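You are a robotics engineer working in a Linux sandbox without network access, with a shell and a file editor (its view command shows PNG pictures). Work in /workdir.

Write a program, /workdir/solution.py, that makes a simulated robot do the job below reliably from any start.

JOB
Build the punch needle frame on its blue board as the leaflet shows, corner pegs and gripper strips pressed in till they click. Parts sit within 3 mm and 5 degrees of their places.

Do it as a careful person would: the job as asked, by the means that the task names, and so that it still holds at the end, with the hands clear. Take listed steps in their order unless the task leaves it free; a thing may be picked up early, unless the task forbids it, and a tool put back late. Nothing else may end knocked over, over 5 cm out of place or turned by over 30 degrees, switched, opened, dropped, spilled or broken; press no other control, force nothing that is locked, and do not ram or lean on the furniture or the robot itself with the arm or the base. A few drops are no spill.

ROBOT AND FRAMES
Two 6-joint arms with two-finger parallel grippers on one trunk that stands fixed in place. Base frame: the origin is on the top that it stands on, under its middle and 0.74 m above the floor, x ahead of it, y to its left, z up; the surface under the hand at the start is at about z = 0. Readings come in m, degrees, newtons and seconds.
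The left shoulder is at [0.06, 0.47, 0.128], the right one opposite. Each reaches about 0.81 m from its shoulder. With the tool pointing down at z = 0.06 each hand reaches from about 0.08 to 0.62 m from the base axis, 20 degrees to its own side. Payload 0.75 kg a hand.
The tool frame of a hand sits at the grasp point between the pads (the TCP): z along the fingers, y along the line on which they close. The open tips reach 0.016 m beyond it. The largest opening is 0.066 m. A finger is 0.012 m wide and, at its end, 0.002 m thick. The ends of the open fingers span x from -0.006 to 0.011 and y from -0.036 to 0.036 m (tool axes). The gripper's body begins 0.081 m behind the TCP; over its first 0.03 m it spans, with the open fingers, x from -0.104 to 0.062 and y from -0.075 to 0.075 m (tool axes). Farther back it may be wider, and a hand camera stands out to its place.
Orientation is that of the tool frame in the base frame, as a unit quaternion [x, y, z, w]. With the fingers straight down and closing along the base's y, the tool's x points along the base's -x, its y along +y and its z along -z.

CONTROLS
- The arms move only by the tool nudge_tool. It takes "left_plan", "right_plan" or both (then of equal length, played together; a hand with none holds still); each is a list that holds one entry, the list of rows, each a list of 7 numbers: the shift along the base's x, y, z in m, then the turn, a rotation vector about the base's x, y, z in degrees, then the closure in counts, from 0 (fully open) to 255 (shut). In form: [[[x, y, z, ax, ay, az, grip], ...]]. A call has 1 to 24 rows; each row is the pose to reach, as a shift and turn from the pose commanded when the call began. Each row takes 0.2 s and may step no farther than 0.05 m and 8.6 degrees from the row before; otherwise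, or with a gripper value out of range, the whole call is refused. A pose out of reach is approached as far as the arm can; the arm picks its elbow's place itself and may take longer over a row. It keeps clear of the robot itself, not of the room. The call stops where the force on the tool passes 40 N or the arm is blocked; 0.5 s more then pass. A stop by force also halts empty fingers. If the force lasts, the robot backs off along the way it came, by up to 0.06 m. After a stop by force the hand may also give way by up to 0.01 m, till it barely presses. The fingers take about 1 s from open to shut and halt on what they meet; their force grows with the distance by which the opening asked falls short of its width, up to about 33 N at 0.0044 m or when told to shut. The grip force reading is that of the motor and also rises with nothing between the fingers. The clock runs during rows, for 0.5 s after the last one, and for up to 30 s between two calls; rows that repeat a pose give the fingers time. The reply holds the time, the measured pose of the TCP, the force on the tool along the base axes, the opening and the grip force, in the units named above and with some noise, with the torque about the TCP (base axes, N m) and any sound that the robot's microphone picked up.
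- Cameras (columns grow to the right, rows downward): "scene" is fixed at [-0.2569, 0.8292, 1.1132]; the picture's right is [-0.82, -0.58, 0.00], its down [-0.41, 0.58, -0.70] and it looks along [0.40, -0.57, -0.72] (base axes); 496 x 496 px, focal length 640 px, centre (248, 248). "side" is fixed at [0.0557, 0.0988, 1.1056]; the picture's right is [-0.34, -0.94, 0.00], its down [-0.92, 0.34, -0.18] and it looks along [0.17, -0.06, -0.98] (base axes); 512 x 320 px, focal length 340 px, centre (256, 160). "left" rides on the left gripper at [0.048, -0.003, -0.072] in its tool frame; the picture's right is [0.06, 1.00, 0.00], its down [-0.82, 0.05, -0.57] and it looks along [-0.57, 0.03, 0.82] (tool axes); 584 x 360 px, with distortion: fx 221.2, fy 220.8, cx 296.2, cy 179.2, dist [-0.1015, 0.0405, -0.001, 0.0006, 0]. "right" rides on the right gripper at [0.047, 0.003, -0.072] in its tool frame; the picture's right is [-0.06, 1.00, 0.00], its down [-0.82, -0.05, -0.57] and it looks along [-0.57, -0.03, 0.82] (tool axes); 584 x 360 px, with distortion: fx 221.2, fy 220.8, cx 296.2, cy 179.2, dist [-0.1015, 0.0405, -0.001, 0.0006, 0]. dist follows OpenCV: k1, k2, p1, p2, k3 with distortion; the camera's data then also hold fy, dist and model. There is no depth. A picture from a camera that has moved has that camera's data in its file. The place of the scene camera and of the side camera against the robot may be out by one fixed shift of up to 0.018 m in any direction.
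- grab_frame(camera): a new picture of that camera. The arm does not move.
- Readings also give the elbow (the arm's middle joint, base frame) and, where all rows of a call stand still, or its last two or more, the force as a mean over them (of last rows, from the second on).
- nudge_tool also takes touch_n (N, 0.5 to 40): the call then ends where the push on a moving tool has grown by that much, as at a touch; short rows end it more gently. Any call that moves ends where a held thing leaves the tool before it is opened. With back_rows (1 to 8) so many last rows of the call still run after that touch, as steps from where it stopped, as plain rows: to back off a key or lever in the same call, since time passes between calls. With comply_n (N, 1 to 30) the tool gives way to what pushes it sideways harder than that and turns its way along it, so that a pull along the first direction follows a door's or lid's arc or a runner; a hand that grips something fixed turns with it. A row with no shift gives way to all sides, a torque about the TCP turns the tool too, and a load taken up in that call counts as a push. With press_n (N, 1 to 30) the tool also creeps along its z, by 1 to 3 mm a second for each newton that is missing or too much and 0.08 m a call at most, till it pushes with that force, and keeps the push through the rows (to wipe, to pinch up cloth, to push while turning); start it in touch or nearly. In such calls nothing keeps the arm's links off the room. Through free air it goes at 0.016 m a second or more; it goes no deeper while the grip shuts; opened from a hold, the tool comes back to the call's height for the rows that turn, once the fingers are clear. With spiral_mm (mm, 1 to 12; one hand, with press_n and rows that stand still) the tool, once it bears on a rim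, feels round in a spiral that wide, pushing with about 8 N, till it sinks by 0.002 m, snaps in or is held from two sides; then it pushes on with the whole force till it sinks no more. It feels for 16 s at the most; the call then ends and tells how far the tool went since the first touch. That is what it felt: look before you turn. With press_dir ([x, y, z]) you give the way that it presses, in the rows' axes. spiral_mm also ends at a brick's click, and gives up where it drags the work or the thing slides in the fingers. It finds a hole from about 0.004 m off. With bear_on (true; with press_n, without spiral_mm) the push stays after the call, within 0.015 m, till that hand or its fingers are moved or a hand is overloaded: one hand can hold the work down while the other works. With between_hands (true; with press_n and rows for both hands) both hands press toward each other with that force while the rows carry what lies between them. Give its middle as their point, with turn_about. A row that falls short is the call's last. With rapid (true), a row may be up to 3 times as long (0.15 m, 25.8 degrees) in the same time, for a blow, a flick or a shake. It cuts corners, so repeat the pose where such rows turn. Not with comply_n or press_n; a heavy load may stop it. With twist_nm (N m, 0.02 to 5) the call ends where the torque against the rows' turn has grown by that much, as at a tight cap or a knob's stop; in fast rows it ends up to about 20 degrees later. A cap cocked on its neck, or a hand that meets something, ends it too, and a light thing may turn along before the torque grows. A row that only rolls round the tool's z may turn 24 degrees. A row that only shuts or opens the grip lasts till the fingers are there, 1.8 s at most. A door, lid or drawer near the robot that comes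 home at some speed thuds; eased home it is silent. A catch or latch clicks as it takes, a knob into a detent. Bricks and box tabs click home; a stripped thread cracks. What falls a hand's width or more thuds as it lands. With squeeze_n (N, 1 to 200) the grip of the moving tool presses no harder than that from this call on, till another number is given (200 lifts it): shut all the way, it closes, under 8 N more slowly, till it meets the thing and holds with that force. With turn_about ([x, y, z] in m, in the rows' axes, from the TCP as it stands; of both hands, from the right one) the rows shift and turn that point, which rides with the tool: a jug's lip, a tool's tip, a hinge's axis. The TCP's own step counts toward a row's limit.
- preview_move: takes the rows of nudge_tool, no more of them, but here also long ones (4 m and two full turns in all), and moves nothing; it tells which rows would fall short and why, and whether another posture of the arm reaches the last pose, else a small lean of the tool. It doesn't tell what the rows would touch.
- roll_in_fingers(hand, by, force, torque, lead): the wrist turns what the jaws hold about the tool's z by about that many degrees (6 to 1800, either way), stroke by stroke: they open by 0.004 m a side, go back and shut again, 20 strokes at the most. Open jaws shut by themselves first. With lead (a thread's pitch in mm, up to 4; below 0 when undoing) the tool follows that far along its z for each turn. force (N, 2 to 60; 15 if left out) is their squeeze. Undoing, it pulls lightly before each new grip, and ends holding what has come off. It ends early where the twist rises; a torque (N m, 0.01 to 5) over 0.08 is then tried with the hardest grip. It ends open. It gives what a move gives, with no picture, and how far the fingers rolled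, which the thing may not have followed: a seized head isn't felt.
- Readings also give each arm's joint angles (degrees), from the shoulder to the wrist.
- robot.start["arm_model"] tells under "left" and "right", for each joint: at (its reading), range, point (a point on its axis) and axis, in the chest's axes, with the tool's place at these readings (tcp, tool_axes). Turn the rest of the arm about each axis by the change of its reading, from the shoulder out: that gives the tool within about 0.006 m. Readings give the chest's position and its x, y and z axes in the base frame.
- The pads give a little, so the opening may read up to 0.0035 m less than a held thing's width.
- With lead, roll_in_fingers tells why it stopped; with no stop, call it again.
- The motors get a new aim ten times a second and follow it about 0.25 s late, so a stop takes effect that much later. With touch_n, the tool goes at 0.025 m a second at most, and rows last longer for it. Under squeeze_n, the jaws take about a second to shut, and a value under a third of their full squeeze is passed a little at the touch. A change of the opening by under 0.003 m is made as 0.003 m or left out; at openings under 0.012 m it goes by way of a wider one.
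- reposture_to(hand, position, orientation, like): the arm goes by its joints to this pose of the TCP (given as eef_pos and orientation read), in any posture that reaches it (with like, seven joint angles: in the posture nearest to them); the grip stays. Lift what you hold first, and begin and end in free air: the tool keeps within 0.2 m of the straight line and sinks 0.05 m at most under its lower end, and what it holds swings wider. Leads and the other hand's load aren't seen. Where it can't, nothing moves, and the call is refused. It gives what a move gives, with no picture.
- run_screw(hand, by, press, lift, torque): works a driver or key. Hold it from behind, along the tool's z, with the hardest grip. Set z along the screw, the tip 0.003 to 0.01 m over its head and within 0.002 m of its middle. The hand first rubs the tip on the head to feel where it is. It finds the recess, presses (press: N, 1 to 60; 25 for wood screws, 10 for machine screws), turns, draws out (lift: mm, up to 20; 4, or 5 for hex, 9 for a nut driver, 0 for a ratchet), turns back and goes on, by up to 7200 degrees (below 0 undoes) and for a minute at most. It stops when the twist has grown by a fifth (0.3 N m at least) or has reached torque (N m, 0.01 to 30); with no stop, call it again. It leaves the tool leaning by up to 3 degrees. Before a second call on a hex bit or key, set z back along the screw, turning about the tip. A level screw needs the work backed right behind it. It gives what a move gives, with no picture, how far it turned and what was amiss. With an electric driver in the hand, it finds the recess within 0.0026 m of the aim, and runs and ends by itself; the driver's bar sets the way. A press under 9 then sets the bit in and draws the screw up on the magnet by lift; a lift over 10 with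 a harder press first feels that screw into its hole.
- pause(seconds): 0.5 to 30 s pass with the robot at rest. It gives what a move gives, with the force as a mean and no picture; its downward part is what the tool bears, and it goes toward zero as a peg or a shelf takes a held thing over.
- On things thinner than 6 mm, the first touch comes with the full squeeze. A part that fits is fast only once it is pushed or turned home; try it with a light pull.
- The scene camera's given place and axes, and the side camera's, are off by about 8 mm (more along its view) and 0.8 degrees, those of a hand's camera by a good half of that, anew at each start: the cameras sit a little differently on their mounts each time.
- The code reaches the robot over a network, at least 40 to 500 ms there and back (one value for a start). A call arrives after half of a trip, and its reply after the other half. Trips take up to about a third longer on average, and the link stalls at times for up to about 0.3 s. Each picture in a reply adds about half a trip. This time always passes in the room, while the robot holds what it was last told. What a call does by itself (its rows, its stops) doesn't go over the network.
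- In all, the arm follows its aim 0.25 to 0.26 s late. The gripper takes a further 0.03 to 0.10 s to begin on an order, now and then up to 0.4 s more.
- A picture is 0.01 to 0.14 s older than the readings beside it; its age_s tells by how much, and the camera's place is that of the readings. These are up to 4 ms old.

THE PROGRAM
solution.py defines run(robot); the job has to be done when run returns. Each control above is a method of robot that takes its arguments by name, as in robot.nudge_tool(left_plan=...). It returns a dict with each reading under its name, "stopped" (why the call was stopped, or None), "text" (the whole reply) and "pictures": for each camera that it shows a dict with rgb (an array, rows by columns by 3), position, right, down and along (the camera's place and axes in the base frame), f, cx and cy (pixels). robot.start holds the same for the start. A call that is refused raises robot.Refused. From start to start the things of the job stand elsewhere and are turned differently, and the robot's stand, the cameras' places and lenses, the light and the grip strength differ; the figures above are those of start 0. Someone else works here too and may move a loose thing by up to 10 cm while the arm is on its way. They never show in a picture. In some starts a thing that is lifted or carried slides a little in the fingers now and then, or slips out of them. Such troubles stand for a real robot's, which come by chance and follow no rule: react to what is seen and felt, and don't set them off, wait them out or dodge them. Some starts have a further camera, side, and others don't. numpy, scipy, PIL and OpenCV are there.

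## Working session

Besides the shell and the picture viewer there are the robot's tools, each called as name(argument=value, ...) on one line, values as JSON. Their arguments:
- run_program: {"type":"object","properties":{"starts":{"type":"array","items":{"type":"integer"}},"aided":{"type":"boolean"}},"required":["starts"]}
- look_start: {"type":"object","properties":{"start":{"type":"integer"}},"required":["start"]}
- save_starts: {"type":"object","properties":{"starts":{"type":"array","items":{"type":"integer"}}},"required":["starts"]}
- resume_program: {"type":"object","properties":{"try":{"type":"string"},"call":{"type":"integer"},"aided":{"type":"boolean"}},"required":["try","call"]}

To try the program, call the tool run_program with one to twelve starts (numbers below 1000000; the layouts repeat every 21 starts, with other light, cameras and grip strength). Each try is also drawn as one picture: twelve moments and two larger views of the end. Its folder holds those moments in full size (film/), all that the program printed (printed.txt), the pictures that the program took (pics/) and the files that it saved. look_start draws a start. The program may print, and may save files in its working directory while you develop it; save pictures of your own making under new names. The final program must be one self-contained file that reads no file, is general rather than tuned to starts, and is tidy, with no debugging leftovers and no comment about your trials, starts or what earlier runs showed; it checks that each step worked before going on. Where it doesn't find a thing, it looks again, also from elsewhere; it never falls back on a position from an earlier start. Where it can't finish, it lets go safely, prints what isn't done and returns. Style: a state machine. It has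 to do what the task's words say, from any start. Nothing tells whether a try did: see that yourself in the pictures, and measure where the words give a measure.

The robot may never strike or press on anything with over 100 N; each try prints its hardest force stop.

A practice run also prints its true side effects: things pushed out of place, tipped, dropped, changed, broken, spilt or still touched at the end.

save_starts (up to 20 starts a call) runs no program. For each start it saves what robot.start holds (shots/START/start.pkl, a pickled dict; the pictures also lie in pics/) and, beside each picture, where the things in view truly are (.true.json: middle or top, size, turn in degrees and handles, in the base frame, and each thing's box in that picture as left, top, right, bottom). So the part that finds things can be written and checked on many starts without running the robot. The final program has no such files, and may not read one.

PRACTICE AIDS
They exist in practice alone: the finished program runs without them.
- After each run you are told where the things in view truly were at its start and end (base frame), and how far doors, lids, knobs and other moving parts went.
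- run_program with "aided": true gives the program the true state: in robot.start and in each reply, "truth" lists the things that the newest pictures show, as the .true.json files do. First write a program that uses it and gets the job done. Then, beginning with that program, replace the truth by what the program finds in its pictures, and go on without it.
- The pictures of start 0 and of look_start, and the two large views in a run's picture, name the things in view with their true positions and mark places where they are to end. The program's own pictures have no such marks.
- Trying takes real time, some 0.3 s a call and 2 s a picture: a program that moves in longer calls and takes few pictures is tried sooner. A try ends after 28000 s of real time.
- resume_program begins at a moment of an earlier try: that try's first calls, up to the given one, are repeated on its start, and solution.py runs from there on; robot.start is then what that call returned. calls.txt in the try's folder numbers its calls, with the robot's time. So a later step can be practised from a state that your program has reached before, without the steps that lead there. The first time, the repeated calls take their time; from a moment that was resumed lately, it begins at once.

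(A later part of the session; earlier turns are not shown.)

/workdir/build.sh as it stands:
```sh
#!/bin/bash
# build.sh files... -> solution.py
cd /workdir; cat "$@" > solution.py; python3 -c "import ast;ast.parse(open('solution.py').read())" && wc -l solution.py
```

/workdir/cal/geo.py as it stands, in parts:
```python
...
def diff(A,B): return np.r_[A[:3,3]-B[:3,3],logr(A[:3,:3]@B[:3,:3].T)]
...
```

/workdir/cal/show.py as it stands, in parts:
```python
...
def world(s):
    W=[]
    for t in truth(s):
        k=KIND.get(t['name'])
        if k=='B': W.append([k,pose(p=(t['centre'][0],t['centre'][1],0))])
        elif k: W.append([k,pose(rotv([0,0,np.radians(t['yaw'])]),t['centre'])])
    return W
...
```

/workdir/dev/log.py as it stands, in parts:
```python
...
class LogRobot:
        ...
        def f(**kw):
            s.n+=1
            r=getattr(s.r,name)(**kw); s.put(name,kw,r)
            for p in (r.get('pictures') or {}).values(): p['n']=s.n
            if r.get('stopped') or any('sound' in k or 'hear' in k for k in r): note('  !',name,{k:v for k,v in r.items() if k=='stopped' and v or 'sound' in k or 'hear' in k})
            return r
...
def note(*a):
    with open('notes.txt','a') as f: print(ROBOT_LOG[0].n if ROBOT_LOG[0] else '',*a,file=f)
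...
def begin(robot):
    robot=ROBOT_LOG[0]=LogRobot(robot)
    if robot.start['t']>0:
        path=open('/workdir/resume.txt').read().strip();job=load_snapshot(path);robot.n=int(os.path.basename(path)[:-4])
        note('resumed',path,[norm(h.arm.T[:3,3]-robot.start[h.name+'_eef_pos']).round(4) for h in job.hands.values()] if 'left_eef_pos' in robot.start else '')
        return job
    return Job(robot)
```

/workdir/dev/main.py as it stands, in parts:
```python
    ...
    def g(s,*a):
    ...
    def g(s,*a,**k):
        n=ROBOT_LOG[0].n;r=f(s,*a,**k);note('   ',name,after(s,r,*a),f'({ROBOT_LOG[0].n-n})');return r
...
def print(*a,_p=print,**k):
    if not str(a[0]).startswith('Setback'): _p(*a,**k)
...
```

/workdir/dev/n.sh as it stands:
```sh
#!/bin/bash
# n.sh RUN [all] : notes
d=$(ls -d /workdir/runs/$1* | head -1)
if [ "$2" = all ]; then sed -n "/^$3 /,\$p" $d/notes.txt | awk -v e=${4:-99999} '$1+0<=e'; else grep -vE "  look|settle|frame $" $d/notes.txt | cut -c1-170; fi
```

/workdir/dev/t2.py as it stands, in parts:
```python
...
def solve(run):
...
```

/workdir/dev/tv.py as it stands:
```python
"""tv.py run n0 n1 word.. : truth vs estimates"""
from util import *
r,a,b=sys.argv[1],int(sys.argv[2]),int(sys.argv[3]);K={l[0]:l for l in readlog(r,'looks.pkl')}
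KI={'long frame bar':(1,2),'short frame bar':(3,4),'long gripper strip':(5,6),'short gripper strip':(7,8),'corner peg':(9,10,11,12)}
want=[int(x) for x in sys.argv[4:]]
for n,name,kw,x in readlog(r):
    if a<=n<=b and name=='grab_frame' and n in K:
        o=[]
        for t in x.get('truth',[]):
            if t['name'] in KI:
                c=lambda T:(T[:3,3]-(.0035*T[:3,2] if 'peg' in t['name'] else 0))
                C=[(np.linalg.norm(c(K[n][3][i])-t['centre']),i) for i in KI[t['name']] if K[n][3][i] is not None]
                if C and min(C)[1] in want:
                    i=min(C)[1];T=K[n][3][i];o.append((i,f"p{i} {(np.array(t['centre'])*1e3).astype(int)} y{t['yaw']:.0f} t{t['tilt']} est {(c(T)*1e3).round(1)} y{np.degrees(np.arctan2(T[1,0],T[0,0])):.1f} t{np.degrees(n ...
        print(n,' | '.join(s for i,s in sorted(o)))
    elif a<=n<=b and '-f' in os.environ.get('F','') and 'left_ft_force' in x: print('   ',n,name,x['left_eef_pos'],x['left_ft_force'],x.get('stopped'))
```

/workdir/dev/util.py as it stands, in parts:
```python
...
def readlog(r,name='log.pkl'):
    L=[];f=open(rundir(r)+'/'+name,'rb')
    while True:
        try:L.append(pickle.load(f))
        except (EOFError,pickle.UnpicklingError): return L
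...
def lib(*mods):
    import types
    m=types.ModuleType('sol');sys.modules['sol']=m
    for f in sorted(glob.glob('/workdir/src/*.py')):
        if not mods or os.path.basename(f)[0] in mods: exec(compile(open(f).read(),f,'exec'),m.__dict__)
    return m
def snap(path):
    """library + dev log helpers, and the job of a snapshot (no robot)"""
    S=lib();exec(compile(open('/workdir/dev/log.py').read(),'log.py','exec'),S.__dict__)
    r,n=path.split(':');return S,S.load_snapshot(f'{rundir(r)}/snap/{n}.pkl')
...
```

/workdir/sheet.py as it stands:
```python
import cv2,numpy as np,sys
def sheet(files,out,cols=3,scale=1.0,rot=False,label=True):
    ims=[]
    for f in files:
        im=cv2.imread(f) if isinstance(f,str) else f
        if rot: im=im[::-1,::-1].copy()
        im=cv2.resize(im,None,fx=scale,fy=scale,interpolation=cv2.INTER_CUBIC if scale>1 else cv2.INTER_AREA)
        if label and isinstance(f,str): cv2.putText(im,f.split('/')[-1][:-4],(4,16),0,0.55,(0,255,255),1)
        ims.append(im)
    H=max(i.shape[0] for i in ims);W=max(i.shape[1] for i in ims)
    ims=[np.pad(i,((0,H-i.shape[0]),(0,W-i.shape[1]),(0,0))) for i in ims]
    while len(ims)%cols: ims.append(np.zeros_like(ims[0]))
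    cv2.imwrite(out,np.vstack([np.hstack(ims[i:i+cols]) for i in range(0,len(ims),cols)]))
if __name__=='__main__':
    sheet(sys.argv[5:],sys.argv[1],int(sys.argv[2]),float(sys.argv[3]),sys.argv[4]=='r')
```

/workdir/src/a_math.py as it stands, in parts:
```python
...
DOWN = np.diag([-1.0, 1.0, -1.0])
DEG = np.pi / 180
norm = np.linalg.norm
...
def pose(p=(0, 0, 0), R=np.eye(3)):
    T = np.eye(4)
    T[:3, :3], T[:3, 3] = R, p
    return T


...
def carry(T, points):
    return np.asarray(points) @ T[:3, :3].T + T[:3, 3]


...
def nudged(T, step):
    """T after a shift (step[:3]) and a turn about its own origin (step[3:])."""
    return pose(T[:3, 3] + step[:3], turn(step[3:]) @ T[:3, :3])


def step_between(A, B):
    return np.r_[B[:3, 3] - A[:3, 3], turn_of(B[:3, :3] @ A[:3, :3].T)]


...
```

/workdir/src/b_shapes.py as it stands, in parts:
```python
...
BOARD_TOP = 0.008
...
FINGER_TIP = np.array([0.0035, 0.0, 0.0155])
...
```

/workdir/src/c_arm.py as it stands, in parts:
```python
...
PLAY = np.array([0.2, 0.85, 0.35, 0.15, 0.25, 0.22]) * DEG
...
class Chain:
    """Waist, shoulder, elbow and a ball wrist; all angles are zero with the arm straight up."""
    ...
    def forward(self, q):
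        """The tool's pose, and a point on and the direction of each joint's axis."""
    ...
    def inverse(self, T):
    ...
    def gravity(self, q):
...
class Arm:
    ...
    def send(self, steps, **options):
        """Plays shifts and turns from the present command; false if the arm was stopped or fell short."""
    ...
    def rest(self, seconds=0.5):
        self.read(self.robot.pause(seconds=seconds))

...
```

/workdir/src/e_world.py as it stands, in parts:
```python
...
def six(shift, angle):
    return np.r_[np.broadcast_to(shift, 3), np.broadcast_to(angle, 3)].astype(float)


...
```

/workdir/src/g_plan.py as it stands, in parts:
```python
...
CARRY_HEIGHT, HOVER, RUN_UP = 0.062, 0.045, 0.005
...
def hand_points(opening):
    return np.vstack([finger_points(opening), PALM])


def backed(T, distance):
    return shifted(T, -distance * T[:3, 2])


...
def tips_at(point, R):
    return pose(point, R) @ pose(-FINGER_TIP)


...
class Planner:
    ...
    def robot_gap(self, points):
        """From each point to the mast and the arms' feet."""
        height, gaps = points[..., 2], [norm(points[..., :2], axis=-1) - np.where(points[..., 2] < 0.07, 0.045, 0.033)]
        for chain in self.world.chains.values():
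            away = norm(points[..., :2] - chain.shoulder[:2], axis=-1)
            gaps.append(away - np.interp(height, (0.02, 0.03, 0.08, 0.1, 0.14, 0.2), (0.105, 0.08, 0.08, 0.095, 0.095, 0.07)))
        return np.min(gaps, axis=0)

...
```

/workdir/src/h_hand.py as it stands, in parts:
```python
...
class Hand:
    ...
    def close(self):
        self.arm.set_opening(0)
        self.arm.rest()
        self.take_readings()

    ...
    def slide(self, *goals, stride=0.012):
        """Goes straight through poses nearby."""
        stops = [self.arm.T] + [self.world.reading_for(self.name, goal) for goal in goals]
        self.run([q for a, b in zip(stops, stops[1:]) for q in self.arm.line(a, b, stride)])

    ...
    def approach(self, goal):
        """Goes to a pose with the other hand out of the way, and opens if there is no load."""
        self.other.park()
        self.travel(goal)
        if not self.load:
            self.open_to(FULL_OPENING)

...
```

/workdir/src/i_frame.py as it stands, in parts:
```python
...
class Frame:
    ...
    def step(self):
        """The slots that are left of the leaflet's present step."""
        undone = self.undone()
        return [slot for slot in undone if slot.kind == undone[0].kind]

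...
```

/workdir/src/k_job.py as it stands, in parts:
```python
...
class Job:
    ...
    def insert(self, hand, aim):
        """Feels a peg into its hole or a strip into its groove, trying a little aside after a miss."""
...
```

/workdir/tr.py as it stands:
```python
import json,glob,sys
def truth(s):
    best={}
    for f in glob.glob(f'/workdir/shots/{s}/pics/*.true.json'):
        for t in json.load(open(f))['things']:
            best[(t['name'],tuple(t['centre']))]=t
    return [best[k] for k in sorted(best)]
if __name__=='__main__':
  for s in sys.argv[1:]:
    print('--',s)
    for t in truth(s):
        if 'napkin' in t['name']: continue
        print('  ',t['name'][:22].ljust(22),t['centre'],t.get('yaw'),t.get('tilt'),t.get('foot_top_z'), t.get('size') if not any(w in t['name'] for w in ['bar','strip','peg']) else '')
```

View /workdir/runs/030_start30/film.png

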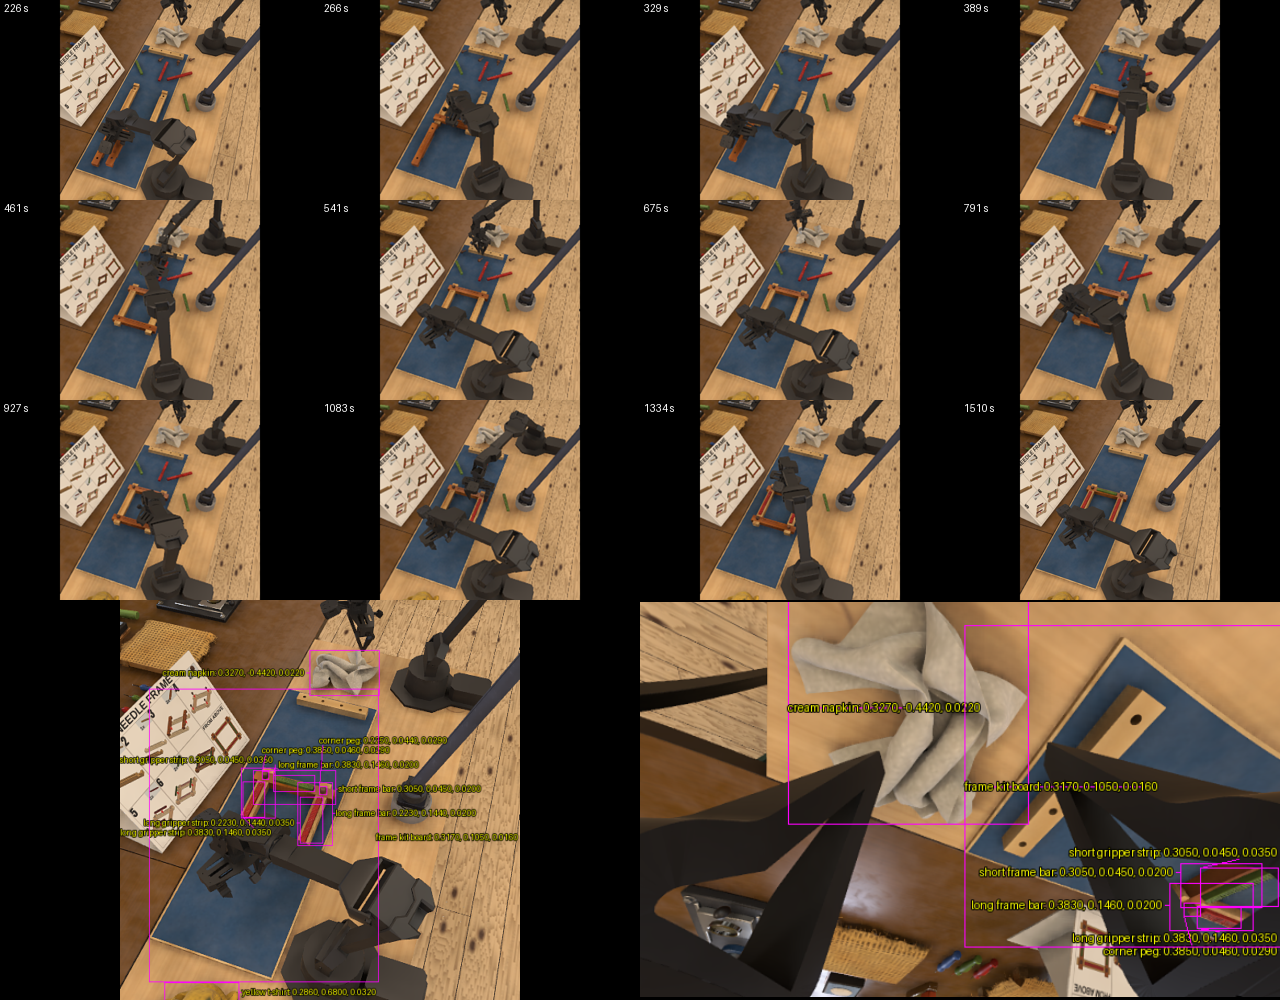

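```bash
cd /workdir/dev; export OMP_NUM_THREADS=1; cat > q.py <<'E'
from util import *
L=readlog('030')
for n,name,kw,x in L:
    if n in (339,340,341,411,412,413,431,534,535,613,614,615,632,633,634,650): print(n,kw.get('touch_n'),x['left_eef_pos'],x['left_ft_force'],x.get('heard'),x['stopped'][:22]); 
    if n in (338,410,430,533,612,631,649): print(n,'   before',x.get('left_eef_pos'),x.get('left_ft_force'))
    if n in (632,633): print(x['text'][:600])
    if n in (684,731,881): print(n,x['text'][:700]);print(x['left_joint angles'],x['right_joint angles'],len(list(kw.values())[0][0]))
E
python3 q.py; python3 tv.py 030 336 436 9 10; python3 tv.py 030 608 655 12
```

```text
338    before None None
339 14 [0.3851, 0.0425, 0.0541] [-0.5, 1.7, -1.2] None stopped in row 7 (left
340 20 [0.3873, 0.0404, 0.0476] [-0.8, 0.9, -0.1] None stopped in row 14 (lef
341 26 [0.3899, 0.037, 0.0463] [1.0, -2.2, 3.8] None stopped in row 12 (lef
410    before None None
411 14 [0.2235, 0.0424, 0.0546] [-1.8, 6.6, -0.2] None stopped in row 8 (left
412 20 [0.2225, 0.0425, 0.0525] [-2.1, 5.8, 0.2] None stopped in row 9 (left
413 26 [0.2231, 0.0398, 0.0458] [1.7, -2.2, 4.1] snap stopped in row 12 (lef
430    before [0.3891, 0.0443, 0.0655] [-7.5, 8.9, -1.8]
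431 26 [0.3908, 0.0411, 0.0599] [-1.4, 1.2, 3.0] snap stopped in row 11 (lef
533    before None None
534 14 [0.3836, 0.2463, 0.0507] [-0.4, -0.5, -1.8] None stopped in row 6 (left
535 20 [0.384, 0.2463, 0.0469] [-1.3, 1.5, -0.1] snap stopped in row 8 (left
612    before None None
613 14 [0.225, 0.2457, 0.0551] [-0.8, 0.4, -1.4] None stopped in row 7 (left
614 20 [0.2264, 0.2448, 0.0535] [0.1, 0.0, -1.7] None stopped in row 6 (left
615 26 [0.2276, 0.2434, 0.0475] [-0.7, 1.6, -1.7] None stopped in row 8 (left
631    before [0.2333, 0.2439, 0.0669] [5.3, -5.2, 0.0]
632 26 [0.2343, 0.2424, 0.0661] [-1.5, 2.8, 3.1] None stopped in row 6 (left
t: 974.0
left_eef_pos: [0.2343, 0.2424, 0.0661]
left_orientation: [0.023, 1.0, 0.021, 0.007]
left_ft_force: [-1.5, 2.8, 3.1]
left_ft_torque: [-0.12, -0.04, 0.0]
left_grip_width: 0.0
left_finger_force: 22.3
left_joint angles: [54.1, -3.5, 0.0, 127.0, -2.5, 57.9, 52.8]
left_elbow: [0.0843, 0.4372, 0.4308]
right_eef_pos: [0.2748, -0.4234, 0.1665]
right_orientation: [-0.235, 0.972, -0.008, -0.023]
right_ft_force: [-0.8, 0.0, -0.5]
right_ft_torque: [0.01, 0.02, -0.01]
right_grip_width: 0.0274
right_finger_force: 0.1
right_joint angles: [13.2, -23.4, 0.0, 125.2, -1.0, 81.0, -13.9]
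right_elbow: [-0.0
633 32 [0.2373, 0.2378, 0.0651] [-1.8, 1.1, -1.1] None stopped in row 7 (left
t: 976.0
left_eef_pos: [0.2373, 0.2378, 0.0651]
left_orientation: [0.023, 1.0, 0.007, 0.016]
left_ft_force: [-1.8, 1.1, -1.1]
left_ft_torque: [-0.1, -0.03, 0.04]
left_grip_width: 0.0
left_finger_force: 0.0
left_joint angles: [54.0, -3.6, 0.0, 127.3, -2.3, 55.8, 52.6]
left_elbow: [0.0843, 0.4372, 0.4308]
right_eef_pos: [0.2748, -0.4234, 0.1665]
right_orientation: [-0.235, 0.972, -0.008, -0.023]
right_ft_force: [0.2, 0.0, -0.4]
right_ft_torque: [0.0, 0.03, -0.02]
right_grip_width: 0.0274
right_finger_force: 0.0
right_joint angles: [13.2, -23.4, 0.0, 125.2, -1.0, 81.0, -13.9]
right_elbow: [-0.003
634 38 [0.2396, 0.2353, 0.0552] [1.0, -1.3, -4.7] None stopped in row 8 (left
649    before [0.2285, 0.2465, 0.0641] [1.0, -0.7, 2.4]
650 26 [0.2285, 0.2457, 0.0612] [-0.9, 0.7, 0.7] snap stopped in row 5 (left
684 t: 1053.5
left_eef_pos: [0.2715, 0.4264, 0.1691]
left_orientation: [0.27, 0.962, 0.033, -0.009]
left_ft_force: [1.8, -1.2, 0.0]
left_ft_torque: [0.05, -0.01, 0.02]
left_grip_width: 0.0655
left_finger_force: 0.1
left_joint angles: [15.2, -25.5, 0.0, 126.3, -3.9, 80.3, -15.6]
left_elbow: [-0.013, 0.4901, 0.4241]
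right_eef_pos: [0.2215, 0.1329, 0.0927]
right_orientation: [-0.683, 0.723, 0.067, 0.077]
right_ft_force: [-0.9, -4.4, 0.5]
right_ft_torque: [0.14, -0.01, 0.03]
right_grip_width: 0.0125
right_finger_force: 28.5
right_joint angles: [74.4, 62.0, 0.0, 14.2, 2.0, 92.3, -12.2]
right_elbow: [0.1391, -0.1879, 0.2161]
right hand out of reach, approached as far as the arm can: row 4 (row 4: the 
[15.2, -25.5, 0.0, 126.3, -3.9, 80.3, -15.6] [74.4, 62.0, 0.0, 14.2, 2.0, 92.3, -12.2] 5
731 t: 1123.7
left_eef_pos: [0.2731, 0.3196, 0.0767]
left_orientation: [0.021, 0.988, 0.038, -0.151]
left_ft_force: [0.7, -1.1, 2.6]
left_ft_torque: [0.11, 0.1, -0.02]
left_grip_width: 0.0125
left_finger_force: 28.4
left_joint angles: [31.5, 1.0, 0.0, 121.2, 5.1, 75.0, 26.9]
left_elbow: [0.1151, 0.4362, 0.427]
right_eef_pos: [0.2734, -0.4242, 0.1716]
right_orientation: [-0.233, 0.972, -0.019, -0.013]
right_ft_force: [1.2, 0.3, -0.6]
right_ft_torque: [0.01, 0.02, 0.02]
right_grip_width: 0.0659
right_finger_force: 0.1
right_joint angles: [14.0, -24.8, 0.0, 125.3, -2.1, 81.0, -12.6]
right_elbow: [-0.01, -0.4869, 0.4249]
left joints allow a turn about the tool's z of: [200.0, -140.0]
chest position:
[31.5, 1.0, 0.0, 121.2, 5.1, 75.0, 26.9] [14.0, -24.8, 0.0, 125.3, -2.1, 81.0, -12.6] 22
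881 t: 1373.9
left_eef_pos: [0.0962, 0.0421, 0.0361]
left_orientation: [0.843, -0.536, 0.016, -0.033]
left_ft_force: [1.6, -1.4, 2.1]
left_ft_torque: [0.15, 0.04, 0.02]
left_grip_width: 0.0321
left_finger_force: 0.0
left_joint angles: [86.8, 23.3, 0.0, 95.5, -4.0, 63.2, -156.3]
left_elbow: [0.0699, 0.297, 0.3799]
left hand out of reach, approached as far as the arm can: row 3 (row 3: the arm would meet the robot's body; short by 0.005 m and 0.0 degrees)
right_eef_pos: [0.2719, -0.4244, 0.1677]
right_orientation: [-0.231, 0.972, -0.027, -0.016]
right_ft_force: [1.3, 0.3, 0.8]
right_ft_torque: [0.0, 0.01, -0.02]
right_grip_width: 0.0659
right_finger_force: 0.0
right_joint angles: [14.9, -24.6, 0.0
[86.8, 23.3, 0.0, 95.5, -4.0, 63.2, -156.3] [14.9, -24.6, 0.0, 125.9, -3.1, 80.7, -11.4] 4
338 p9 [ 319 -220   17] y151 t90 est [ 325.4 -222.5   17.1] y-119.9 t90.8 | p10 [377  44  43] y-34 t2 est [384.6  43.5  44.2] y135.1 t1.9
346 p9 [ 319 -219   17] y150 t90 est [ 325.4 -222.5   17.1] y-119.9 t90.8 | p10 [380  41  33] y-30 t1 est [389.2  39.3  34.1] y0.5 t7.7
352 p9 [ 319 -219   17] y150 t90 est [ 326.2 -219.9   17.1] y-119.4 t90.8 | p10 [380  41  33] y-30 t1 est [389.2  39.3  34.1] y0.5 t7.7
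356 p9 [ 319 -219   17] y150 t90 est [ 326.2 -219.8   17.1] y-119.5 t90.7 | p10 [380  41  33] y-30 t1 est [389.2  39.3  34.1] y0.5 t7.7
368 p9 [ 320 -219   73] y151 t90 est [ 326.8 -219.    73.3] y151.5 t90.1 | p10 [380  41  33] y-30 t1 est [389.2  39.3  34.1] y0.5 t7.7
371 p9 [281 -72  88] y-127 t44 est [288.5 -72.3  88.8] y90.7 t43.9 | p10 [380  41  33] y-30 t1 est [389.3  39.3  34.1] y0.5 t7.7
376 p9 [281 -73  89] y-127 t44 est [288.5 -72.4  89.9] y90.5 t44.2 | p10 [380  41  33] y-30 t1 est [389.2  39.3  34.1] y0.5 t7.7
380 p9 [281 -73  90] y-127 t44 est [288.3 -72.4  90.5] y90.4 t44.3 | p10 [380  41  33] y-30 t1 est [389.2  39.3  34.1] y0.5 t7.7
392 p9 [281 -73  92] y-127 t44 est [288.2 -73.   91.9] y89.3 t41.0 | p10 [380  41  33] y-30 t1 est [389.2  39.3  34.1] y0.5 t7.7
394 p9 [281 -74  92] y-127 t44 est [287.3 -72.8  92.2] y89.3 t41.0 | p10 [380  41  33] y-30 t1 est [389.2  39.3  34.1] y0.5 t7.7
400 p9 [219  41  74] y-163 t3 est [227.6  42.   77.4] y45.0 t4.2 | p10 [380  41  33] y-30 t1 est [389.2  39.2  34.1] y0.5 t7.7
403 p9 [216  40  53] y-163 t2 est [223.5  41.   55.3] y44.7 t1.4 | p10 [380  41  33] y-30 t1 est [389.3  39.2  34.1] y0.5 t7.7
410 p9 [219  41  44] y-162 t2 est [227.1  41.   46.7] y45.4 t2.2 | p10 [379  41  33] y-31 t1 est [389.3  39.3  34.1] y0.5 t7.7
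418 p9 [220  38  29] y-159 t1 est [227.4  37.6  30.6] y-0.0 t1.8 | p10 [380  41  33] y-31 t0 est [389.3  39.3  34.1] y0.5 t7.7
422 p9 [220  38  29] y-159 t1 est [227.4  37.9  30.6] y-0.0 t1.8 | p10 [380  41  33] y-31 t0 est [388.1  40.2  34.4] y0.1 t4.2
427 p9 [220  38  29] y-159 t1 est [227.3  37.9  30.6] y-0.0 t1.8 | p10 [380  41  33] y-31 t0 est [388.   40.3  34. ] y0.0 t1.9
435 p9 [221  37  29] y-159 t1 est [228.1  36.6  30.6] y-0.0 t1.8 | p10 [381  39  29] y-30 t0 est [388.5  38.5  35. ] y0.0 t1.4
612 p12 [220 240  46] y-154 t3 est [227.8 239.3  46.8] y-14.5 t3.8
620 p12 [220 238  35] y-149 t1 est [227.7 238.5  35.9] y0.0 t3.8
624 p12 [220 238  35] y-149 t1 est [227.5 238.5  34.8] y-0.0 t3.1
629 p12 [220 238  35] y-149 t1 est [227.7 238.6  34.6] y0.0 t2.1
638 p12 [219 240  30] y-147 t1 est [225.7 239.6  33.9] y0.0 t0.5
641 p12 [219 240  30] y-147 t1 est [225.6 239.4  33.4] y0.0 t1.0
646 p12 [219 240  30] y-147 t1 est [225.6 239.6  33.3] y0.0 t1.1
654 p12 [219 239  29] y-147 t0 est [225.6 239.1  32.1] y0.0 t1.0
```

```bash
cd /workdir/dev; export OMP_NUM_THREADS=1; cat > q.py <<'E'
from util import *
S=lib('a','b','c')
for run in ('027','030'):
  L=readlog(run);st=readlog('027')[0][3]
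  for h in ('left','right'):
    ch=S.Chain(st['arm_model'][h],np.array(st['chest position']))
    def state(x):
        T=S.pose(x[h+'_eef_pos'],S.Rotation.from_quat(x[h+'_orientation']).as_matrix());q=ch.inverse(T);_,p,a=ch.forward(q)
        J=np.r_[np.cross(a,T[:3,3]-p).T,a.T];return T,q,-J.T@np.r_[x[h+'_ft_force'],x[h+'_ft_torque']]
    D=[];last=None
    for n,name,kw,x in L:
        if 'left_eef_pos' not in x: continue
        s=state(x)
        if last and name=='nudge_tool' and h+'_plan' in kw and not x['stopped'] and 'out of reach' not in x['text']:
            r=np.array(kw[h+'_plan'][0][-1]);step=np.r_[r[:3],r[3:6]*S.DEG]
            if 0<np.linalg.norm(step[:3])<.03:
                dq=ch.inverse(S.nudged(last[0],step))-last[1]
                D.append((dq-(s[1]-last[1]),s[2]-last[2]))
        last=s
    D=np.array(D);print(run,h,len(D))
    if len(D)>10:
      for j in range(6):
        a,b=D[:,0,j],D[:,1,j];print('  ',j,'K',(a@b/(a@a)).round(1),(b@b/(a@b)).round(1),'rms dq deg',np.degrees(a.std()).round(2),'corr',np.corrcoef(a,b)[0,1].round(2))
E
python3 q.py; python3 - <<'E'
import sys;sys.path.insert(0,'/workdir/dev')
from util import *
for n,name,kw,x in readlog('030'):
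    if n in (684,731): t=x['text'];i=t.find('out of reach');print(n,t[i-20:i+300])
    if n==633: print(x['stopped'])
    if n==632: print(x['stopped'])
E
```

```text
027 left 72
   0 K 10.8 553.5 rms dq deg 0.22 corr 0.14
   1 K 28.1 71.9 rms dq deg 1.23 corr 0.62
   2 K 130.2 231.8 rms dq deg 0.52 corr 0.75
   3 K 2.4 1234.7 rms dq deg 0.16 corr 0.04
   4 K -34.5 -609.6 rms dq deg 0.37 corr -0.24
   5 K 1.6 38.0 rms dq deg 0.28 corr 0.19
027 right 0
030 left 177
   0 K 22.9 789.9 rms dq deg 0.2 corr 0.17
   1 K 25.4 257.0 rms dq deg 1.08 corr 0.32
   2 K 181.1 373.5 rms dq deg 0.55 corr 0.7
   3 K 2.3 379.5 rms dq deg 0.32 corr 0.08
   4 K 16.1 4281.7 rms dq deg 0.33 corr 0.06
   5 K 1.2 28.1 rms dq deg 0.38 corr 0.21
030 right 51
   0 K -1.4 -1181.4 rms dq deg 0.41 corr -0.03
   1 K 20.4 153.6 rms dq deg 1.11 corr 0.36
   2 K 37.8 454.1 rms dq deg 0.74 corr 0.29
   3 K -1.6 -27.4 rms dq deg 0.95 corr -0.24
   4 K -9.4 -1460.5 rms dq deg 0.61 corr -0.08
   5 K 0.1 54.2 rms dq deg 1.13 corr 0.02
stopped in row 6 (left hand): the force on the tool changed by as much as was asked; the commanded pose now lies on the row's line, as far along as the tool got
stopped in row 7 (left hand): the force on the tool passed its limit at 46 N (the readings are from after the stop); the commanded pose is now the measured one
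684  0.2161]
right hand out of reach, approached as far as the arm can: row 4 (row 4: the arm is stretched; short by 0.005 m and 0.0 degrees)
right joints allow a turn about the tool's z of: [180.0, -160.0]
chest position: [0.0001, 0.0001, 0.128]
chest axes: [[1.0, 0.0, 0.0], [0.0, 1.0, 0.0], [0.0, 0.0, 1.0]]
stops so far:
731 
```

```bash
cd /workdir; export OMP_NUM_THREADS=1; head -3 runs/030_start30/calls.txt | cut -c1-150; tail -2 runs/030_start30/calls.txt | cut -c1-150; cat > dev/e6.py <<'E'
K=np.array([43,265,227,10,37,10.4])
def run(robot):
    job=begin(robot);h=job.hands['left'];arm=h.arm
    def wrench():
        arm.rest(1);return np.r_[arm.force,arm.reply['left_ft_torque']]
    for x,y in ((0.3,0.31),(0.37,-0.05)):
        T=tips_at((x,y,BOARD_TOP),DOWN)
        h.approach(backed(T,HOVER));h.close();h.slide(backed(T,0.008))
        for F in ((0,0,25),(6,0,20),(0,6,20),None):
            h.slide(backed(T,0.008));h.slide(backed(T,-0.002),stride=.003)
            w0=wrench();q0=arm.q;T0,p,a=arm.chain.forward(q0);J=np.r_[np.cross(a,T0[:3,3]+.0155*T0[:3,2]-p).T,a.T]
            dq=-(J.T@np.r_[F,0,0,0])/K if F else np.linalg.solve(J,np.r_[0,0,-.014,0,0,0])
            o=arm.chain.forward(arm.command)[0]
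            st=[step_between(o,arm.chain.forward(arm.command+dq*s)[0]) for s in np.linspace(0,1,9)[1:]]
            ok=arm.send(st+st[-1:]*2);w=wrench()
            J=np.r_[np.cross(a,T0[:3,3]-p).T,a.T]
            note(F,ok,'W0',w0,'W',w,'\n   cmd',dq/DEG,'moved',(arm.q-q0)/DEG,'tip',(carry(arm.T,FINGER_TIP)-carry(T0,FINGER_TIP))*1e3,'\n   tau',-J.T@(w-w0),'K',(-J.T@(w-w0))/(dq-(arm.q-q0)))
            arm.send([-s for s in st])
        h.slide(backed(T,HOVER))
E
./build.sh src/*.py dev/log.py dev/e6.py; echo /workdir/runs/027_start30/snap/127.pkl > resume.txt; ls runs/027_start30/snap | head -20; cd dev; cat > q.py <<'E'
from util import *
S,j=snap('030:873')
for n,name,kw,x in readlog('030'):
    if n in (730,731): print(n,name,x.get('left_joint angles'),np.array(kw['left_plan'][0])[[0,1,2,-4,-3,-2,-1]] if 'left_plan' in kw else '', x['text'][-400:])
    if n==881:
        T=S.pose(x['left_eef_pos'],S.Rotation.from_quat(x['left_orientation']).as_matrix());P=S.carry(T,S.hand_points(.032));g=j.planner.robot_gap(P);print(g.min(),P[g.argmin()],S.hand_points(.032)[g.argmin()], j.world.errors['left'][S.BASE],j.world.errors['left'][S.OFFSET])
E
python3 q.py
```

```text
1 3.7 s nudge_tool
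2 8.4 s nudge_tool
3 9.6 s pause
964 1505.1 s grab_frame
965 1509.5 s nudge_tool
2431 solution.py
0.pkl
109.pkl
127.pkl
147.pkl
159.pkl
169.pkl
181.pkl
184.pkl
229.pkl
248.pkl
260.pkl
270.pkl
280.pkl
50.pkl
67.pkl
90.pkl
730 grab_frame None  taken
731 nudge_tool [31.5, 1.0, 0.0, 121.2, 5.1, 75.0, 26.9] [[ -0.     0.01   0.01   0.78   0.26  -0.08 255.  ]
 [  0.01   0.03   0.01   2.9   -0.24  -5.32 255.  ]
 [  0.03   0.05   0.02   4.87  -0.46 -10.36 255.  ]
 [  0.     0.45   0.01   7.29  10.33 -92.08 255.  ]
 [ -0.     0.45  -0.01   6.71  12.27 -92.3  255.  ]
 [ -0.     0.45  -0.03   6.62  12.24 -92.42 255.  ]
 [ -0.     0.45  -0.03   6.62  12.24 -92.42 255.  ]] , -0.6]
right_ft_torque: [0.01, 0.02, 0.02]
right_grip_width: 0.0659
right_finger_force: 0.1
right_joint angles: [14.0, -24.8, 0.0, 125.3, -2.1, 81.0, -12.6]
right_elbow: [-0.01, -0.4869, 0.4249]
left joints allow a turn about the tool's z of: [200.0, -140.0]
chest position: [0.0001, 0.0001, 0.128]
chest axes: [[1.0, 0.0, 0.0], [0.0, 1.0, 0.0], [0.0, 0.0, 1.0]]
stops so far: 1, the hardest at 46 N
0.005386402125520412 [0.01 0.04 0.14] [-0.04  0.07 -0.11] [ 0.    0.   -0.   -0.01  0.01  0.  ] [ 0.02 -0.   -0.   -0.07 -0.02  0.01]
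```

resume_program(try="027_start30", call=127, aided=true)

```text
start 30: the program crashed; ended at 206 s after 4 calls; force stops 1, the hardest at 48 N; side effects: none; picture: runs/031_start30/film.png
truly, at the start (base frame, m): long frame bar middle [0.195, 0.379, 0.02], turned -100.0 degrees; short frame bar middle [0.307, 0.385, 0.02], turned -90.0 degrees; short frame bar middle [0.382, 0.385, 0.02], turned -90.0 degrees; long gripper strip middle [0.177, -0.134, 0.015], turned -141.0 degrees; long gripper strip middle [0.275, -0.14, 0.015], turned -90.0 degrees; short gripper strip middle [0.096, 0.024, 0.007], turned 117.0 degrees; short gripper strip middle [0.416, -0.123, 0.015], turned -51.0 degrees; corner peg middle [0.215, -0.225, 0.017], turned 97.0 degrees; corner peg middle [0.146, -0.29, 0.009], turned -49.0 degrees; corner peg middle [0.317, -0.225, 0.017], turned -120.0 degrees; corner peg middle [0.435, -0.257, 0.017], turned -135.0 degrees; long frame bar middle [0.401, 0.094, 0.02], turned 100.0 degrees; frame kit board middle [0.317, 0.105, 0.016], turned -90.0 degrees; frame leaflet middle [0.611, 0.11, 0.133], turned -97.0 degrees; cream napkin middle [0.327, -0.442, 0.022], its own corners [[0.408, -0.372, 0.001], [0.369, -0.493, 0.001], [0.342, -0.557, 0.001], [0.297, -0.387, 0.045]], 24% lying open
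truly, at the end (base frame, m): long frame bar middle [0.375, 0.137, 0.02], turned -90.0 degrees; short frame bar middle [0.307, 0.385, 0.02], turned -90.0 degrees; short frame bar middle [0.382, 0.385, 0.02], turned -90.0 degrees; long gripper strip middle [0.177, -0.134, 0.015], turned -141.0 degrees; long gripper strip middle [0.275, -0.14, 0.015], turned -90.0 degrees; short gripper strip middle [0.096, 0.024, 0.007], turned 117.0 degrees; short gripper strip middle [0.416, -0.123, 0.015], turned -51.0 degrees; corner peg middle [0.214, -0.226, 0.017], turned -174.0 degrees; corner peg middle [0.146, -0.29, 0.009], turned -49.0 degrees; corner peg middle [0.317, -0.223, 0.017], turned 151.0 degrees; corner peg middle [0.435, -0.256, 0.017], turned 135.0 degrees; long frame bar middle [0.217, 0.135, 0.02], turned -90.0 degrees; cream napkin middle [0.327, -0.442, 0.022], its own corners [[0.408, -0.372, 0.001], [0.369, -0.493, 0.001], [0.342, -0.557, 0.001], [0.297, -0.387, 0.045]], 24% lying open; frame kit board middle [0.317, 0.105, 0.016], turned -90.0 degrees; frame leaflet middle [0.611, 0.11, 0.133], turned -97.0 degrees; yellow t-shirt middle [0.286, 0.68, 0.032], its own corners (two of the hem, then the upper outer ends) [[0.29, 0.601, 0.001], [0.282, 0.673, 0.001], [0.384, 0.729, 0.001], [0.209, 0.625, 0.001]], the middle of its top edge [0.308, 0.764, 0.005], 20% lying open
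Traceback (most recent call last):
  File "solution.py", line 2420, in run
    h.approach(backed(T,HOVER));h.close();h.slide(backed(T,0.008))
                                          ~~~~~~~^^^^^^^^^^^^^^^^^
  File "solution.py", line 1560, in slide
    self.run([q for a, b in zip(stops, stops[1:]) for q in self.arm.line(a, b, stride)])
    ~~~~~~~~^^^^^^^^^^^^^^^^^^^^^^^^^^^^^^^^^^^^^^^^^^^^^^^^^^^^^^^^^^^^^^^^^^^^^^^^^^^^
  File "solution.py", line 1555, in run
    raise Setback(f"the {self.name} arm didn't get there: {self.arm.reply['stopped'] or 'out of reach'}")
<run_path>.Setback: the left arm didn't get there: stopped in row 5 (left hand): the force on the tool passed its limit at 48 N (the readings are from after the stop); the commanded pose is now the measured one
```

```bash
cd /workdir; export OMP_NUM_THREADS=1; sed -i 's/((0.3,0.31),(0.37,-0.05))/((0.3,0.15),(0.37,-0.04))/' dev/e6.py; ./build.sh src/*.py dev/log.py dev/e6.py; cd dev; cat > q.py <<'E'
from util import *
S,j=snap('030:730');arm=j.hands['left'].arm
for n,name,kw,x in readlog('030'):
    if n==731:
        r=np.array(kw['left_plan'][0]);o=arm.chain.forward(arm.command)[0]
        print(arm.q/S.DEG,arm.command/S.DEG)
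        for k in (-4,-3,-1): print(arm.chain.inverse(S.nudged(o,np.r_[r[k,:3],r[k,3:6]*S.DEG]))/S.DEG)
        print(x['left_joint angles'],x['stopped']);print(x['text'][:900])
    if 731<n<736 and 'left_joint angles' in x: print(n,name,x['left_joint angles'])
E
python3 q.py
```

```text
2431 solution.py
[ -71.25   71.08   13.3     3.17   83.9  -159.8 ] [ -71.22   70.     12.82    3.11   84.06 -159.88]
[-32.14   9.23 111.59  -3.59  72.87 -28.2 ]
[-32.14  12.33 112.71  -3.7   70.47 -27.85]
[-32.1   13.71 113.75  -3.82  68.07 -27.5 ]
[31.5, 1.0, 0.0, 121.2, 5.1, 75.0, 26.9] None
t: 1123.7
left_eef_pos: [0.2731, 0.3196, 0.0767]
left_orientation: [0.021, 0.988, 0.038, -0.151]
left_ft_force: [0.7, -1.1, 2.6]
left_ft_torque: [0.11, 0.1, -0.02]
left_grip_width: 0.0125
left_finger_force: 28.4
left_joint angles: [31.5, 1.0, 0.0, 121.2, 5.1, 75.0, 26.9]
left_elbow: [0.1151, 0.4362, 0.427]
right_eef_pos: [0.2734, -0.4242, 0.1716]
right_orientation: [-0.233, 0.972, -0.019, -0.013]
right_ft_force: [1.2, 0.3, -0.6]
right_ft_torque: [0.01, 0.02, 0.02]
right_grip_width: 0.0659
right_finger_force: 0.1
right_joint angles: [14.0, -24.8, 0.0, 125.3, -2.1, 81.0, -12.6]
right_elbow: [-0.01, -0.4869, 0.4249]
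left joints allow a turn about the tool's z of: [200.0, -140.0]
chest position: [0.0001, 0.0001, 0.128]
chest axes: [[1.0, 0.0, 0.0], [0.0, 1.0, 0.0], [0.0, 0.0, 1.0]]
stops so far: 1, the hardest at 46 N
732 pause [31.5, 1.1, 0.0, 121.2, 5.1, 75.0, 26.9]
733 pause [31.4, 1.1, 0.0, 121.3, 5.1, 75.0, 26.9]
734 nudge_tool [31.5, 0.1, 0.0, 120.2, 5.1, 76.5, 27.1]
735 pause [31.4, 0.1, 0.0, 120.1, 5.1, 76.5, 27.1]
```

resume_program(try="027_start30", call=127, aided=true)

```text
start 30: the program crashed; ended at 230 s after 17 calls; force stops 1, the hardest at 40 N; side effects: none; picture: runs/032_start30/film.png
truly, at the start (base frame, m): long frame bar middle [0.195, 0.379, 0.02], turned -100.0 degrees; short frame bar middle [0.307, 0.385, 0.02], turned -90.0 degrees; short frame bar middle [0.382, 0.385, 0.02], turned -90.0 degrees; long gripper strip middle [0.177, -0.134, 0.015], turned -141.0 degrees; long gripper strip middle [0.275, -0.14, 0.015], turned -90.0 degrees; short gripper strip middle [0.096, 0.024, 0.007], turned 117.0 degrees; short gripper strip middle [0.416, -0.123, 0.015], turned -51.0 degrees; corner peg middle [0.215, -0.225, 0.017], turned 97.0 degrees; corner peg middle [0.146, -0.29, 0.009], turned -49.0 degrees; corner peg middle [0.317, -0.225, 0.017], turned -120.0 degrees; corner peg middle [0.435, -0.257, 0.017], turned -135.0 degrees; long frame bar middle [0.401, 0.094, 0.02], turned 100.0 degrees; frame kit board middle [0.317, 0.105, 0.016], turned -90.0 degrees; frame leaflet middle [0.611, 0.11, 0.133], turned -97.0 degrees; cream napkin middle [0.327, -0.442, 0.022], its own corners [[0.408, -0.372, 0.001], [0.369, -0.493, 0.001], [0.342, -0.557, 0.001], [0.297, -0.387, 0.045]], 24% lying open
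truly, at the end (base frame, m): long frame bar middle [0.375, 0.136, 0.02], turned -89.0 degrees; short frame bar middle [0.307, 0.385, 0.02], turned -90.0 degrees; short frame bar middle [0.382, 0.385, 0.02], turned -90.0 degrees; long gripper strip middle [0.177, -0.134, 0.015], turned -141.0 degrees; long gripper strip middle [0.275, -0.14, 0.015], turned -90.0 degrees; short gripper strip middle [0.096, 0.024, 0.007], turned 117.0 degrees; short gripper strip middle [0.416, -0.123, 0.015], turned -51.0 degrees; corner peg middle [0.214, -0.228, 0.017], turned -174.0 degrees; corner peg middle [0.146, -0.29, 0.009], turned -49.0 degrees; corner peg middle [0.317, -0.223, 0.017], turned 151.0 degrees; corner peg middle [0.435, -0.255, 0.017], turned 135.0 degrees; long frame bar middle [0.216, 0.135, 0.02], turned -90.0 degrees; frame kit board middle [0.316, 0.105, 0.016], turned -90.0 degrees; cream napkin middle [0.327, -0.442, 0.022], its own corners [[0.408, -0.372, 0.001], [0.369, -0.493, 0.001], [0.342, -0.557, 0.001], [0.297, -0.387, 0.045]], 24% lying open; frame leaflet middle [0.611, 0.11, 0.133], turned -97.0 degrees
Traceback (most recent call last):
  File "solution.py", line 2422, in run
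    h.slide(backed(T,0.008));h.slide(backed(T,-0.002),stride=.003)
    ~~~~~~~^^^^^^^^^^^^^^^^^
  File "solution.py", line 1560, in slide
    self.run([q for a, b in zip(stops, stops[1:]) for q in self.arm.line(a, b, stride)])
    ~~~~~~~~^^^^^^^^^^^^^^^^^^^^^^^^^^^^^^^^^^^^^^^^^^^^^^^^^^^^^^^^^^^^^^^^^^^^^^^^^^^^
  File "solution.py", line 1555, in run
    raise Setback(f"the {self.name} arm didn't get there: {self.arm.reply['stopped'] or 'out of reach'}")
<run_path>.Setback: the left arm didn't get there: out of reach
```

```bash
cd /workdir; dev/n.sh 032
```

```text
127 resumed /workdir/runs/027_start30/snap/127.pkl [np.float64(0.0002), np.float64(0.0002)]
136 (0, 0, 25) True W0 [ 1.12  0.24 14.19  0.09  0.25  0.03] W [ 5.37  0.96 37.88  0.07  0.2  -0.2 ] 
   cmd [-0.    2.14  1.52 -1.77 -0.3   0.  ] moved [ 0.38 -0.26  0.36 -0.79 -0.48  0.45] tip [-0.1  0.2  0.1] 
   tau [-1.28  9.65  6.45 -1.09  0.23 -0.23] K [195.8  230.03 318.5   63.66  72.95  28.84]
141   ! nudge_tool {'stopped': 'stopped in row 10 (left hand): the force on the tool passed its limit at 40 N (the readings are from after the stop); the commanded pose i
142 (6, 0, 20) False W0 [-2.15  1.23 13.74  0.14  0.2   0.01] W [-0.29  0.05 -0.3  -0.17 -0.08  0.01] 
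   cmd [-2.53  1.82  1.56 -6.49  0.9  -0.  ] moved [ 0.78 -0.15  0.26 -2.28 -0.43  0.19] tip [-1.6  -1.07 -0.35] 
   tau [-0.3  -4.97 -2.24 -0.04  0.9   0.03] K [   5.25 -145.06  -98.35    0.6    38.65   -8.26]
```

```bash
cd /workdir/dev; export OMP_NUM_THREADS=1; cat > q.py <<'E'
from util import *
S,j=snap('030:730');arm=j.hands['left'].arm
def st(x): return S.pose(x['left_eef_pos'],S.Rotation.from_quat(x['left_orientation']).as_matrix())
for n,name,kw,x in readlog('030'):
    if 712<n<735 and 'left_plan' in kw:
        r=np.array(kw['left_plan'][0]);print(n,len(r),(r[-1,:3]*1e3).round(1),r[-1,3:6].round(1),x['left_eef_pos'],(arm.chain.inverse(st(x))/S.DEG).round(1),x['left_ft_force'],'reach' in x['text'])
    if n==731:
        o=arm.chain.forward(arm.command)[0];print(S.nudged(o,np.r_[r[-1,:3],r[-1,3:6]*S.DEG])[:3,3], S.step_between(st(x),S.nudged(o,np.r_[r[-1,:3],r[-1,3:6]*S.DEG]))*S.six(1e3,57.3))
E
python3 q.py
```

```text
715 2 [0. 0. 0.] [0. 0. 0.] [0.272, -0.1184, 0.0655] [ -71.4   67.9   18.9    3.8   81.  -159.6] [-3.8, 9.4, -1.0] False
716 4 [  8.8  -2.9 -45.4] [0.5 1.3 0.4] [0.2801, -0.1183, 0.0257] [ -70.3   70.8   20.6    2.5   77.2 -159. ] [-2.5, 9.1, 0.4] False
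719 2 [ -0.5 -11.   37.6] [-4.3 -0.4 -0.7] [0.2795, -0.1287, 0.0398] [ -70.3   71.3   17.2    1.3   77.5 -158.5] [-1.4, 3.3, -2.3] False
720 2 [ -3.    8.4 -11.9] [2.3 0.8 0. ] [0.2764, -0.1191, 0.0274] [ -70.3   70.3   21.2    1.3   77.  -158.5] [5.3, -16.8, -1.3] False
721 2 [ 2.7 -7.5 20.9] [-2.6 -1.  -0.2] [0.2783, -0.1264, 0.0444] [ -70.3   70.4   18.2    1.2   77.8 -158.1] [-0.4, 1.9, -3.1] False
722 2 [ -1.9   5.1 -15.1] [1.8 0.9 1. ] [0.2782, -0.1244, 0.042] [ -70.2   70.2   18.9    1.3   77.7 -159.1] [0.9, -3.6, -1.0] False
723 4 [ -1.7  -6.  -32.5] [ 1.1 -1.3 -1.5] [0.2783, -0.1303, 0.0301] [ -70.8   71.3   19.1    2.6   75.3 -158.6] [0.5, -2.3, 2.3] False
724 2 [ 0.4  1.4 -7.1] [0.6 0.2 1.1] [0.2782, -0.1295, 0.0195] [ -70.8   72.    19.8    2.7   74.6 -159.3] [-2.8, 8.9, 0.8] False
725 2 [ 1.6 -3.4 23.5] [-1.9 -0.8 -0. ] [0.2784, -0.1292, 0.0208] [ -70.9   71.9   19.6    3.1   74.8 -159.4] [5.1, -12.8, -1.1] False
726 2 [0. 0. 0.] [0. 0. 0.] [0.2784, -0.1296, 0.0197] [ -71.    72.    19.8    3.2   74.5 -159.4] [4.9, -13.9, 0.4] False
728 6 [-5.5  9.7 49.1] [0.7 0.3 0.3] [0.2724, -0.1213, 0.0603] [ -71.2   71.2   13.3    3.1   83.9 -159.8] [-0.4, 0.2, -3.6] False
731 22 [ -1.7 446.1 -25.3] [  6.6  12.2 -92.4] [0.2731, 0.3196, 0.0767] [-31.5  12.4 109.9  -5.1  75.1 -27. ] [0.7, -1.1, 2.6] False
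[0.27 0.32 0.05] [ -1.58   3.29 -26.08   0.36  -2.23  -0.41]
734 2 [ 5.4 -2.5 20.7] [-1.2 -2.6  0.5] [0.2745, 0.3186, 0.0858] [-31.5  11.4 109.   -5.1  76.4 -27.1] [-0.6, -0.2, -4.7] False
```

```bash
cd /workdir/dev; export OMP_NUM_THREADS=1; cat > t16.py <<'E'
from util import *
from scipy.optimize import least_squares
S=lib('a','b','c');DEG=S.DEG
def data(run,st=None):
  L=readlog(run);st=L[0][3]
  if 'arm_model' not in st: st=readlog('027')[0][3]
  out=[]
  for h in ('left','right'):
    ch=S.Chain(st['arm_model'][h],np.array(st['chest position']))
    Q=lambda x:ch.inverse(S.pose(x[h+'_eef_pos'],S.Rotation.from_quat(x[h+'_orientation']).as_matrix()))
    q=None;way=np.zeros(6)
    for n,name,kw,x in L:
        if h+'_eef_pos' not in x: continue
        q1=Q(x)
        if q is not None and name=='nudge_tool' and h+'_plan' in kw:
            r=np.array(kw[h+'_plan'][0]);steps=np.c_[r[:,:3],r[:,3:6]*DEG]
            if x['stopped'] or 'out of reach' in x['text'] or 'touch_n' in kw or x[h+'_ft_force'][2]>9: way=np.zeros(6)
            elif abs(steps).max()>0:
                o=ch.forward(q)[0];qs=np.array([q]+[ch.inverse(S.nudged(o,s)) for s in steps])
                w=np.zeros(6)
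                for j in range(6):
                    d=np.diff(qs[:,j]);k=len(d)-1
                    while k>0 and abs(d[k])<.02*DEG:k-=1
                    s=np.sign(d[k]);t=0
                    while k>=0 and s*d[k]>-.02*DEG: t+=s*d[k];k-=1
                    if t>4*S.PLAY[j] or (k<0 and s*(q1-q)[j]>.3*DEG): w[j]=s
                if all(way[[1,2]]) and all(w[[1,2]]) and min(q[2],q1[2])>15*DEG: out.append((ch,q,way,steps[-1],q1,w,run,n))
                way=w
        q=q1
  return out
if __name__=='__main__':
  for runs in (sys.argv[1:],)+tuple([r] for r in sys.argv[1:]):
    D=[d for r in runs for d in data(r)];G=[(d[0].gravity(d[1]),d[0].gravity(d[4])) for d in D]
    if len(D)<15: continue
    def off(p,g,w):
        o=w*S.PLAY;o[1]=w[1]*(p[0]+p[1]*abs(g[1]))*DEG-p[2]*g[1]*DEG;o[2]=w[2]*(p[3]+p[4]*abs(g[2]))*DEG-p[5]*g[2]*DEG;o[4]-=p[6]*g[4]*DEG;return o
    def res(p):
        R=[]
        for (ch,q,w0,s,q1,w1,*_),(g0,g1) in zip(D,G):
            R.append(S.step_between(S.nudged(ch.forward(q+off(p,g0,w0))[0],s),ch.forward(q1+off(p,g1,w1))[0])*S.six(1e3,100))
        return np.array(R)
    p0=np.array([.85,0,0,.35,0,0,0]);f=least_squares(lambda p:res(p).ravel(),p0,loss='soft_l1',f_scale=1.5)
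    print(runs,len(D),'rms0',res(p0).std(0),'\n    p',f.x,'rms',res(f.x).std(0),'g',np.percentile([g[1][1] for g in G],(5,50,95)),np.percentile([g[1][2] for g in G],(5,50,95)))
E
ls ../runs; python3 t16.py 027 030 2>&1 | tail -8
```

```text
002_start1
004_start0
005_start0
005_start21
006_start1
007_start43
007_start48
007_start53
008_start42
008_start45
008_start50
008_start58
008_start59
008_start61
009_start0
009_start30
010_start30
011_start30
012_start30
013_start30
014_start30
015_start30
016_start30
017_start30
018_start30
019_start30
020_start30
021_start30
022_start30
023_start30
024_start30
025_start30
026_start30
027_start30
028_start30
029_start30
030_start30
031_start30
032_start30
           ~~~~~~^^^^^^^^^^^^^^^^^^^^^^^^^^^^^^
  File "/workdir/dev/t16.py", line 42, in <lambda>
    p0=np.array([.85,0,0,.35,0,0,0]);f=least_squares(lambda p:res(p).ravel(),p0,loss='soft_l1',f_scale=1.5)
                                                              ~~~^^^
  File "/workdir/dev/t16.py", line 40, in res
    R.append(S.step_between(S.nudged(ch.forward(q+off(p,g0,w0))[0],s),ch.forward(q1+off(p,g1,w1))[0])*S.six(1e3,100))
                                                                                                      ^^^^^
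AttributeError: module 'sol' has no attribute 'six'
```

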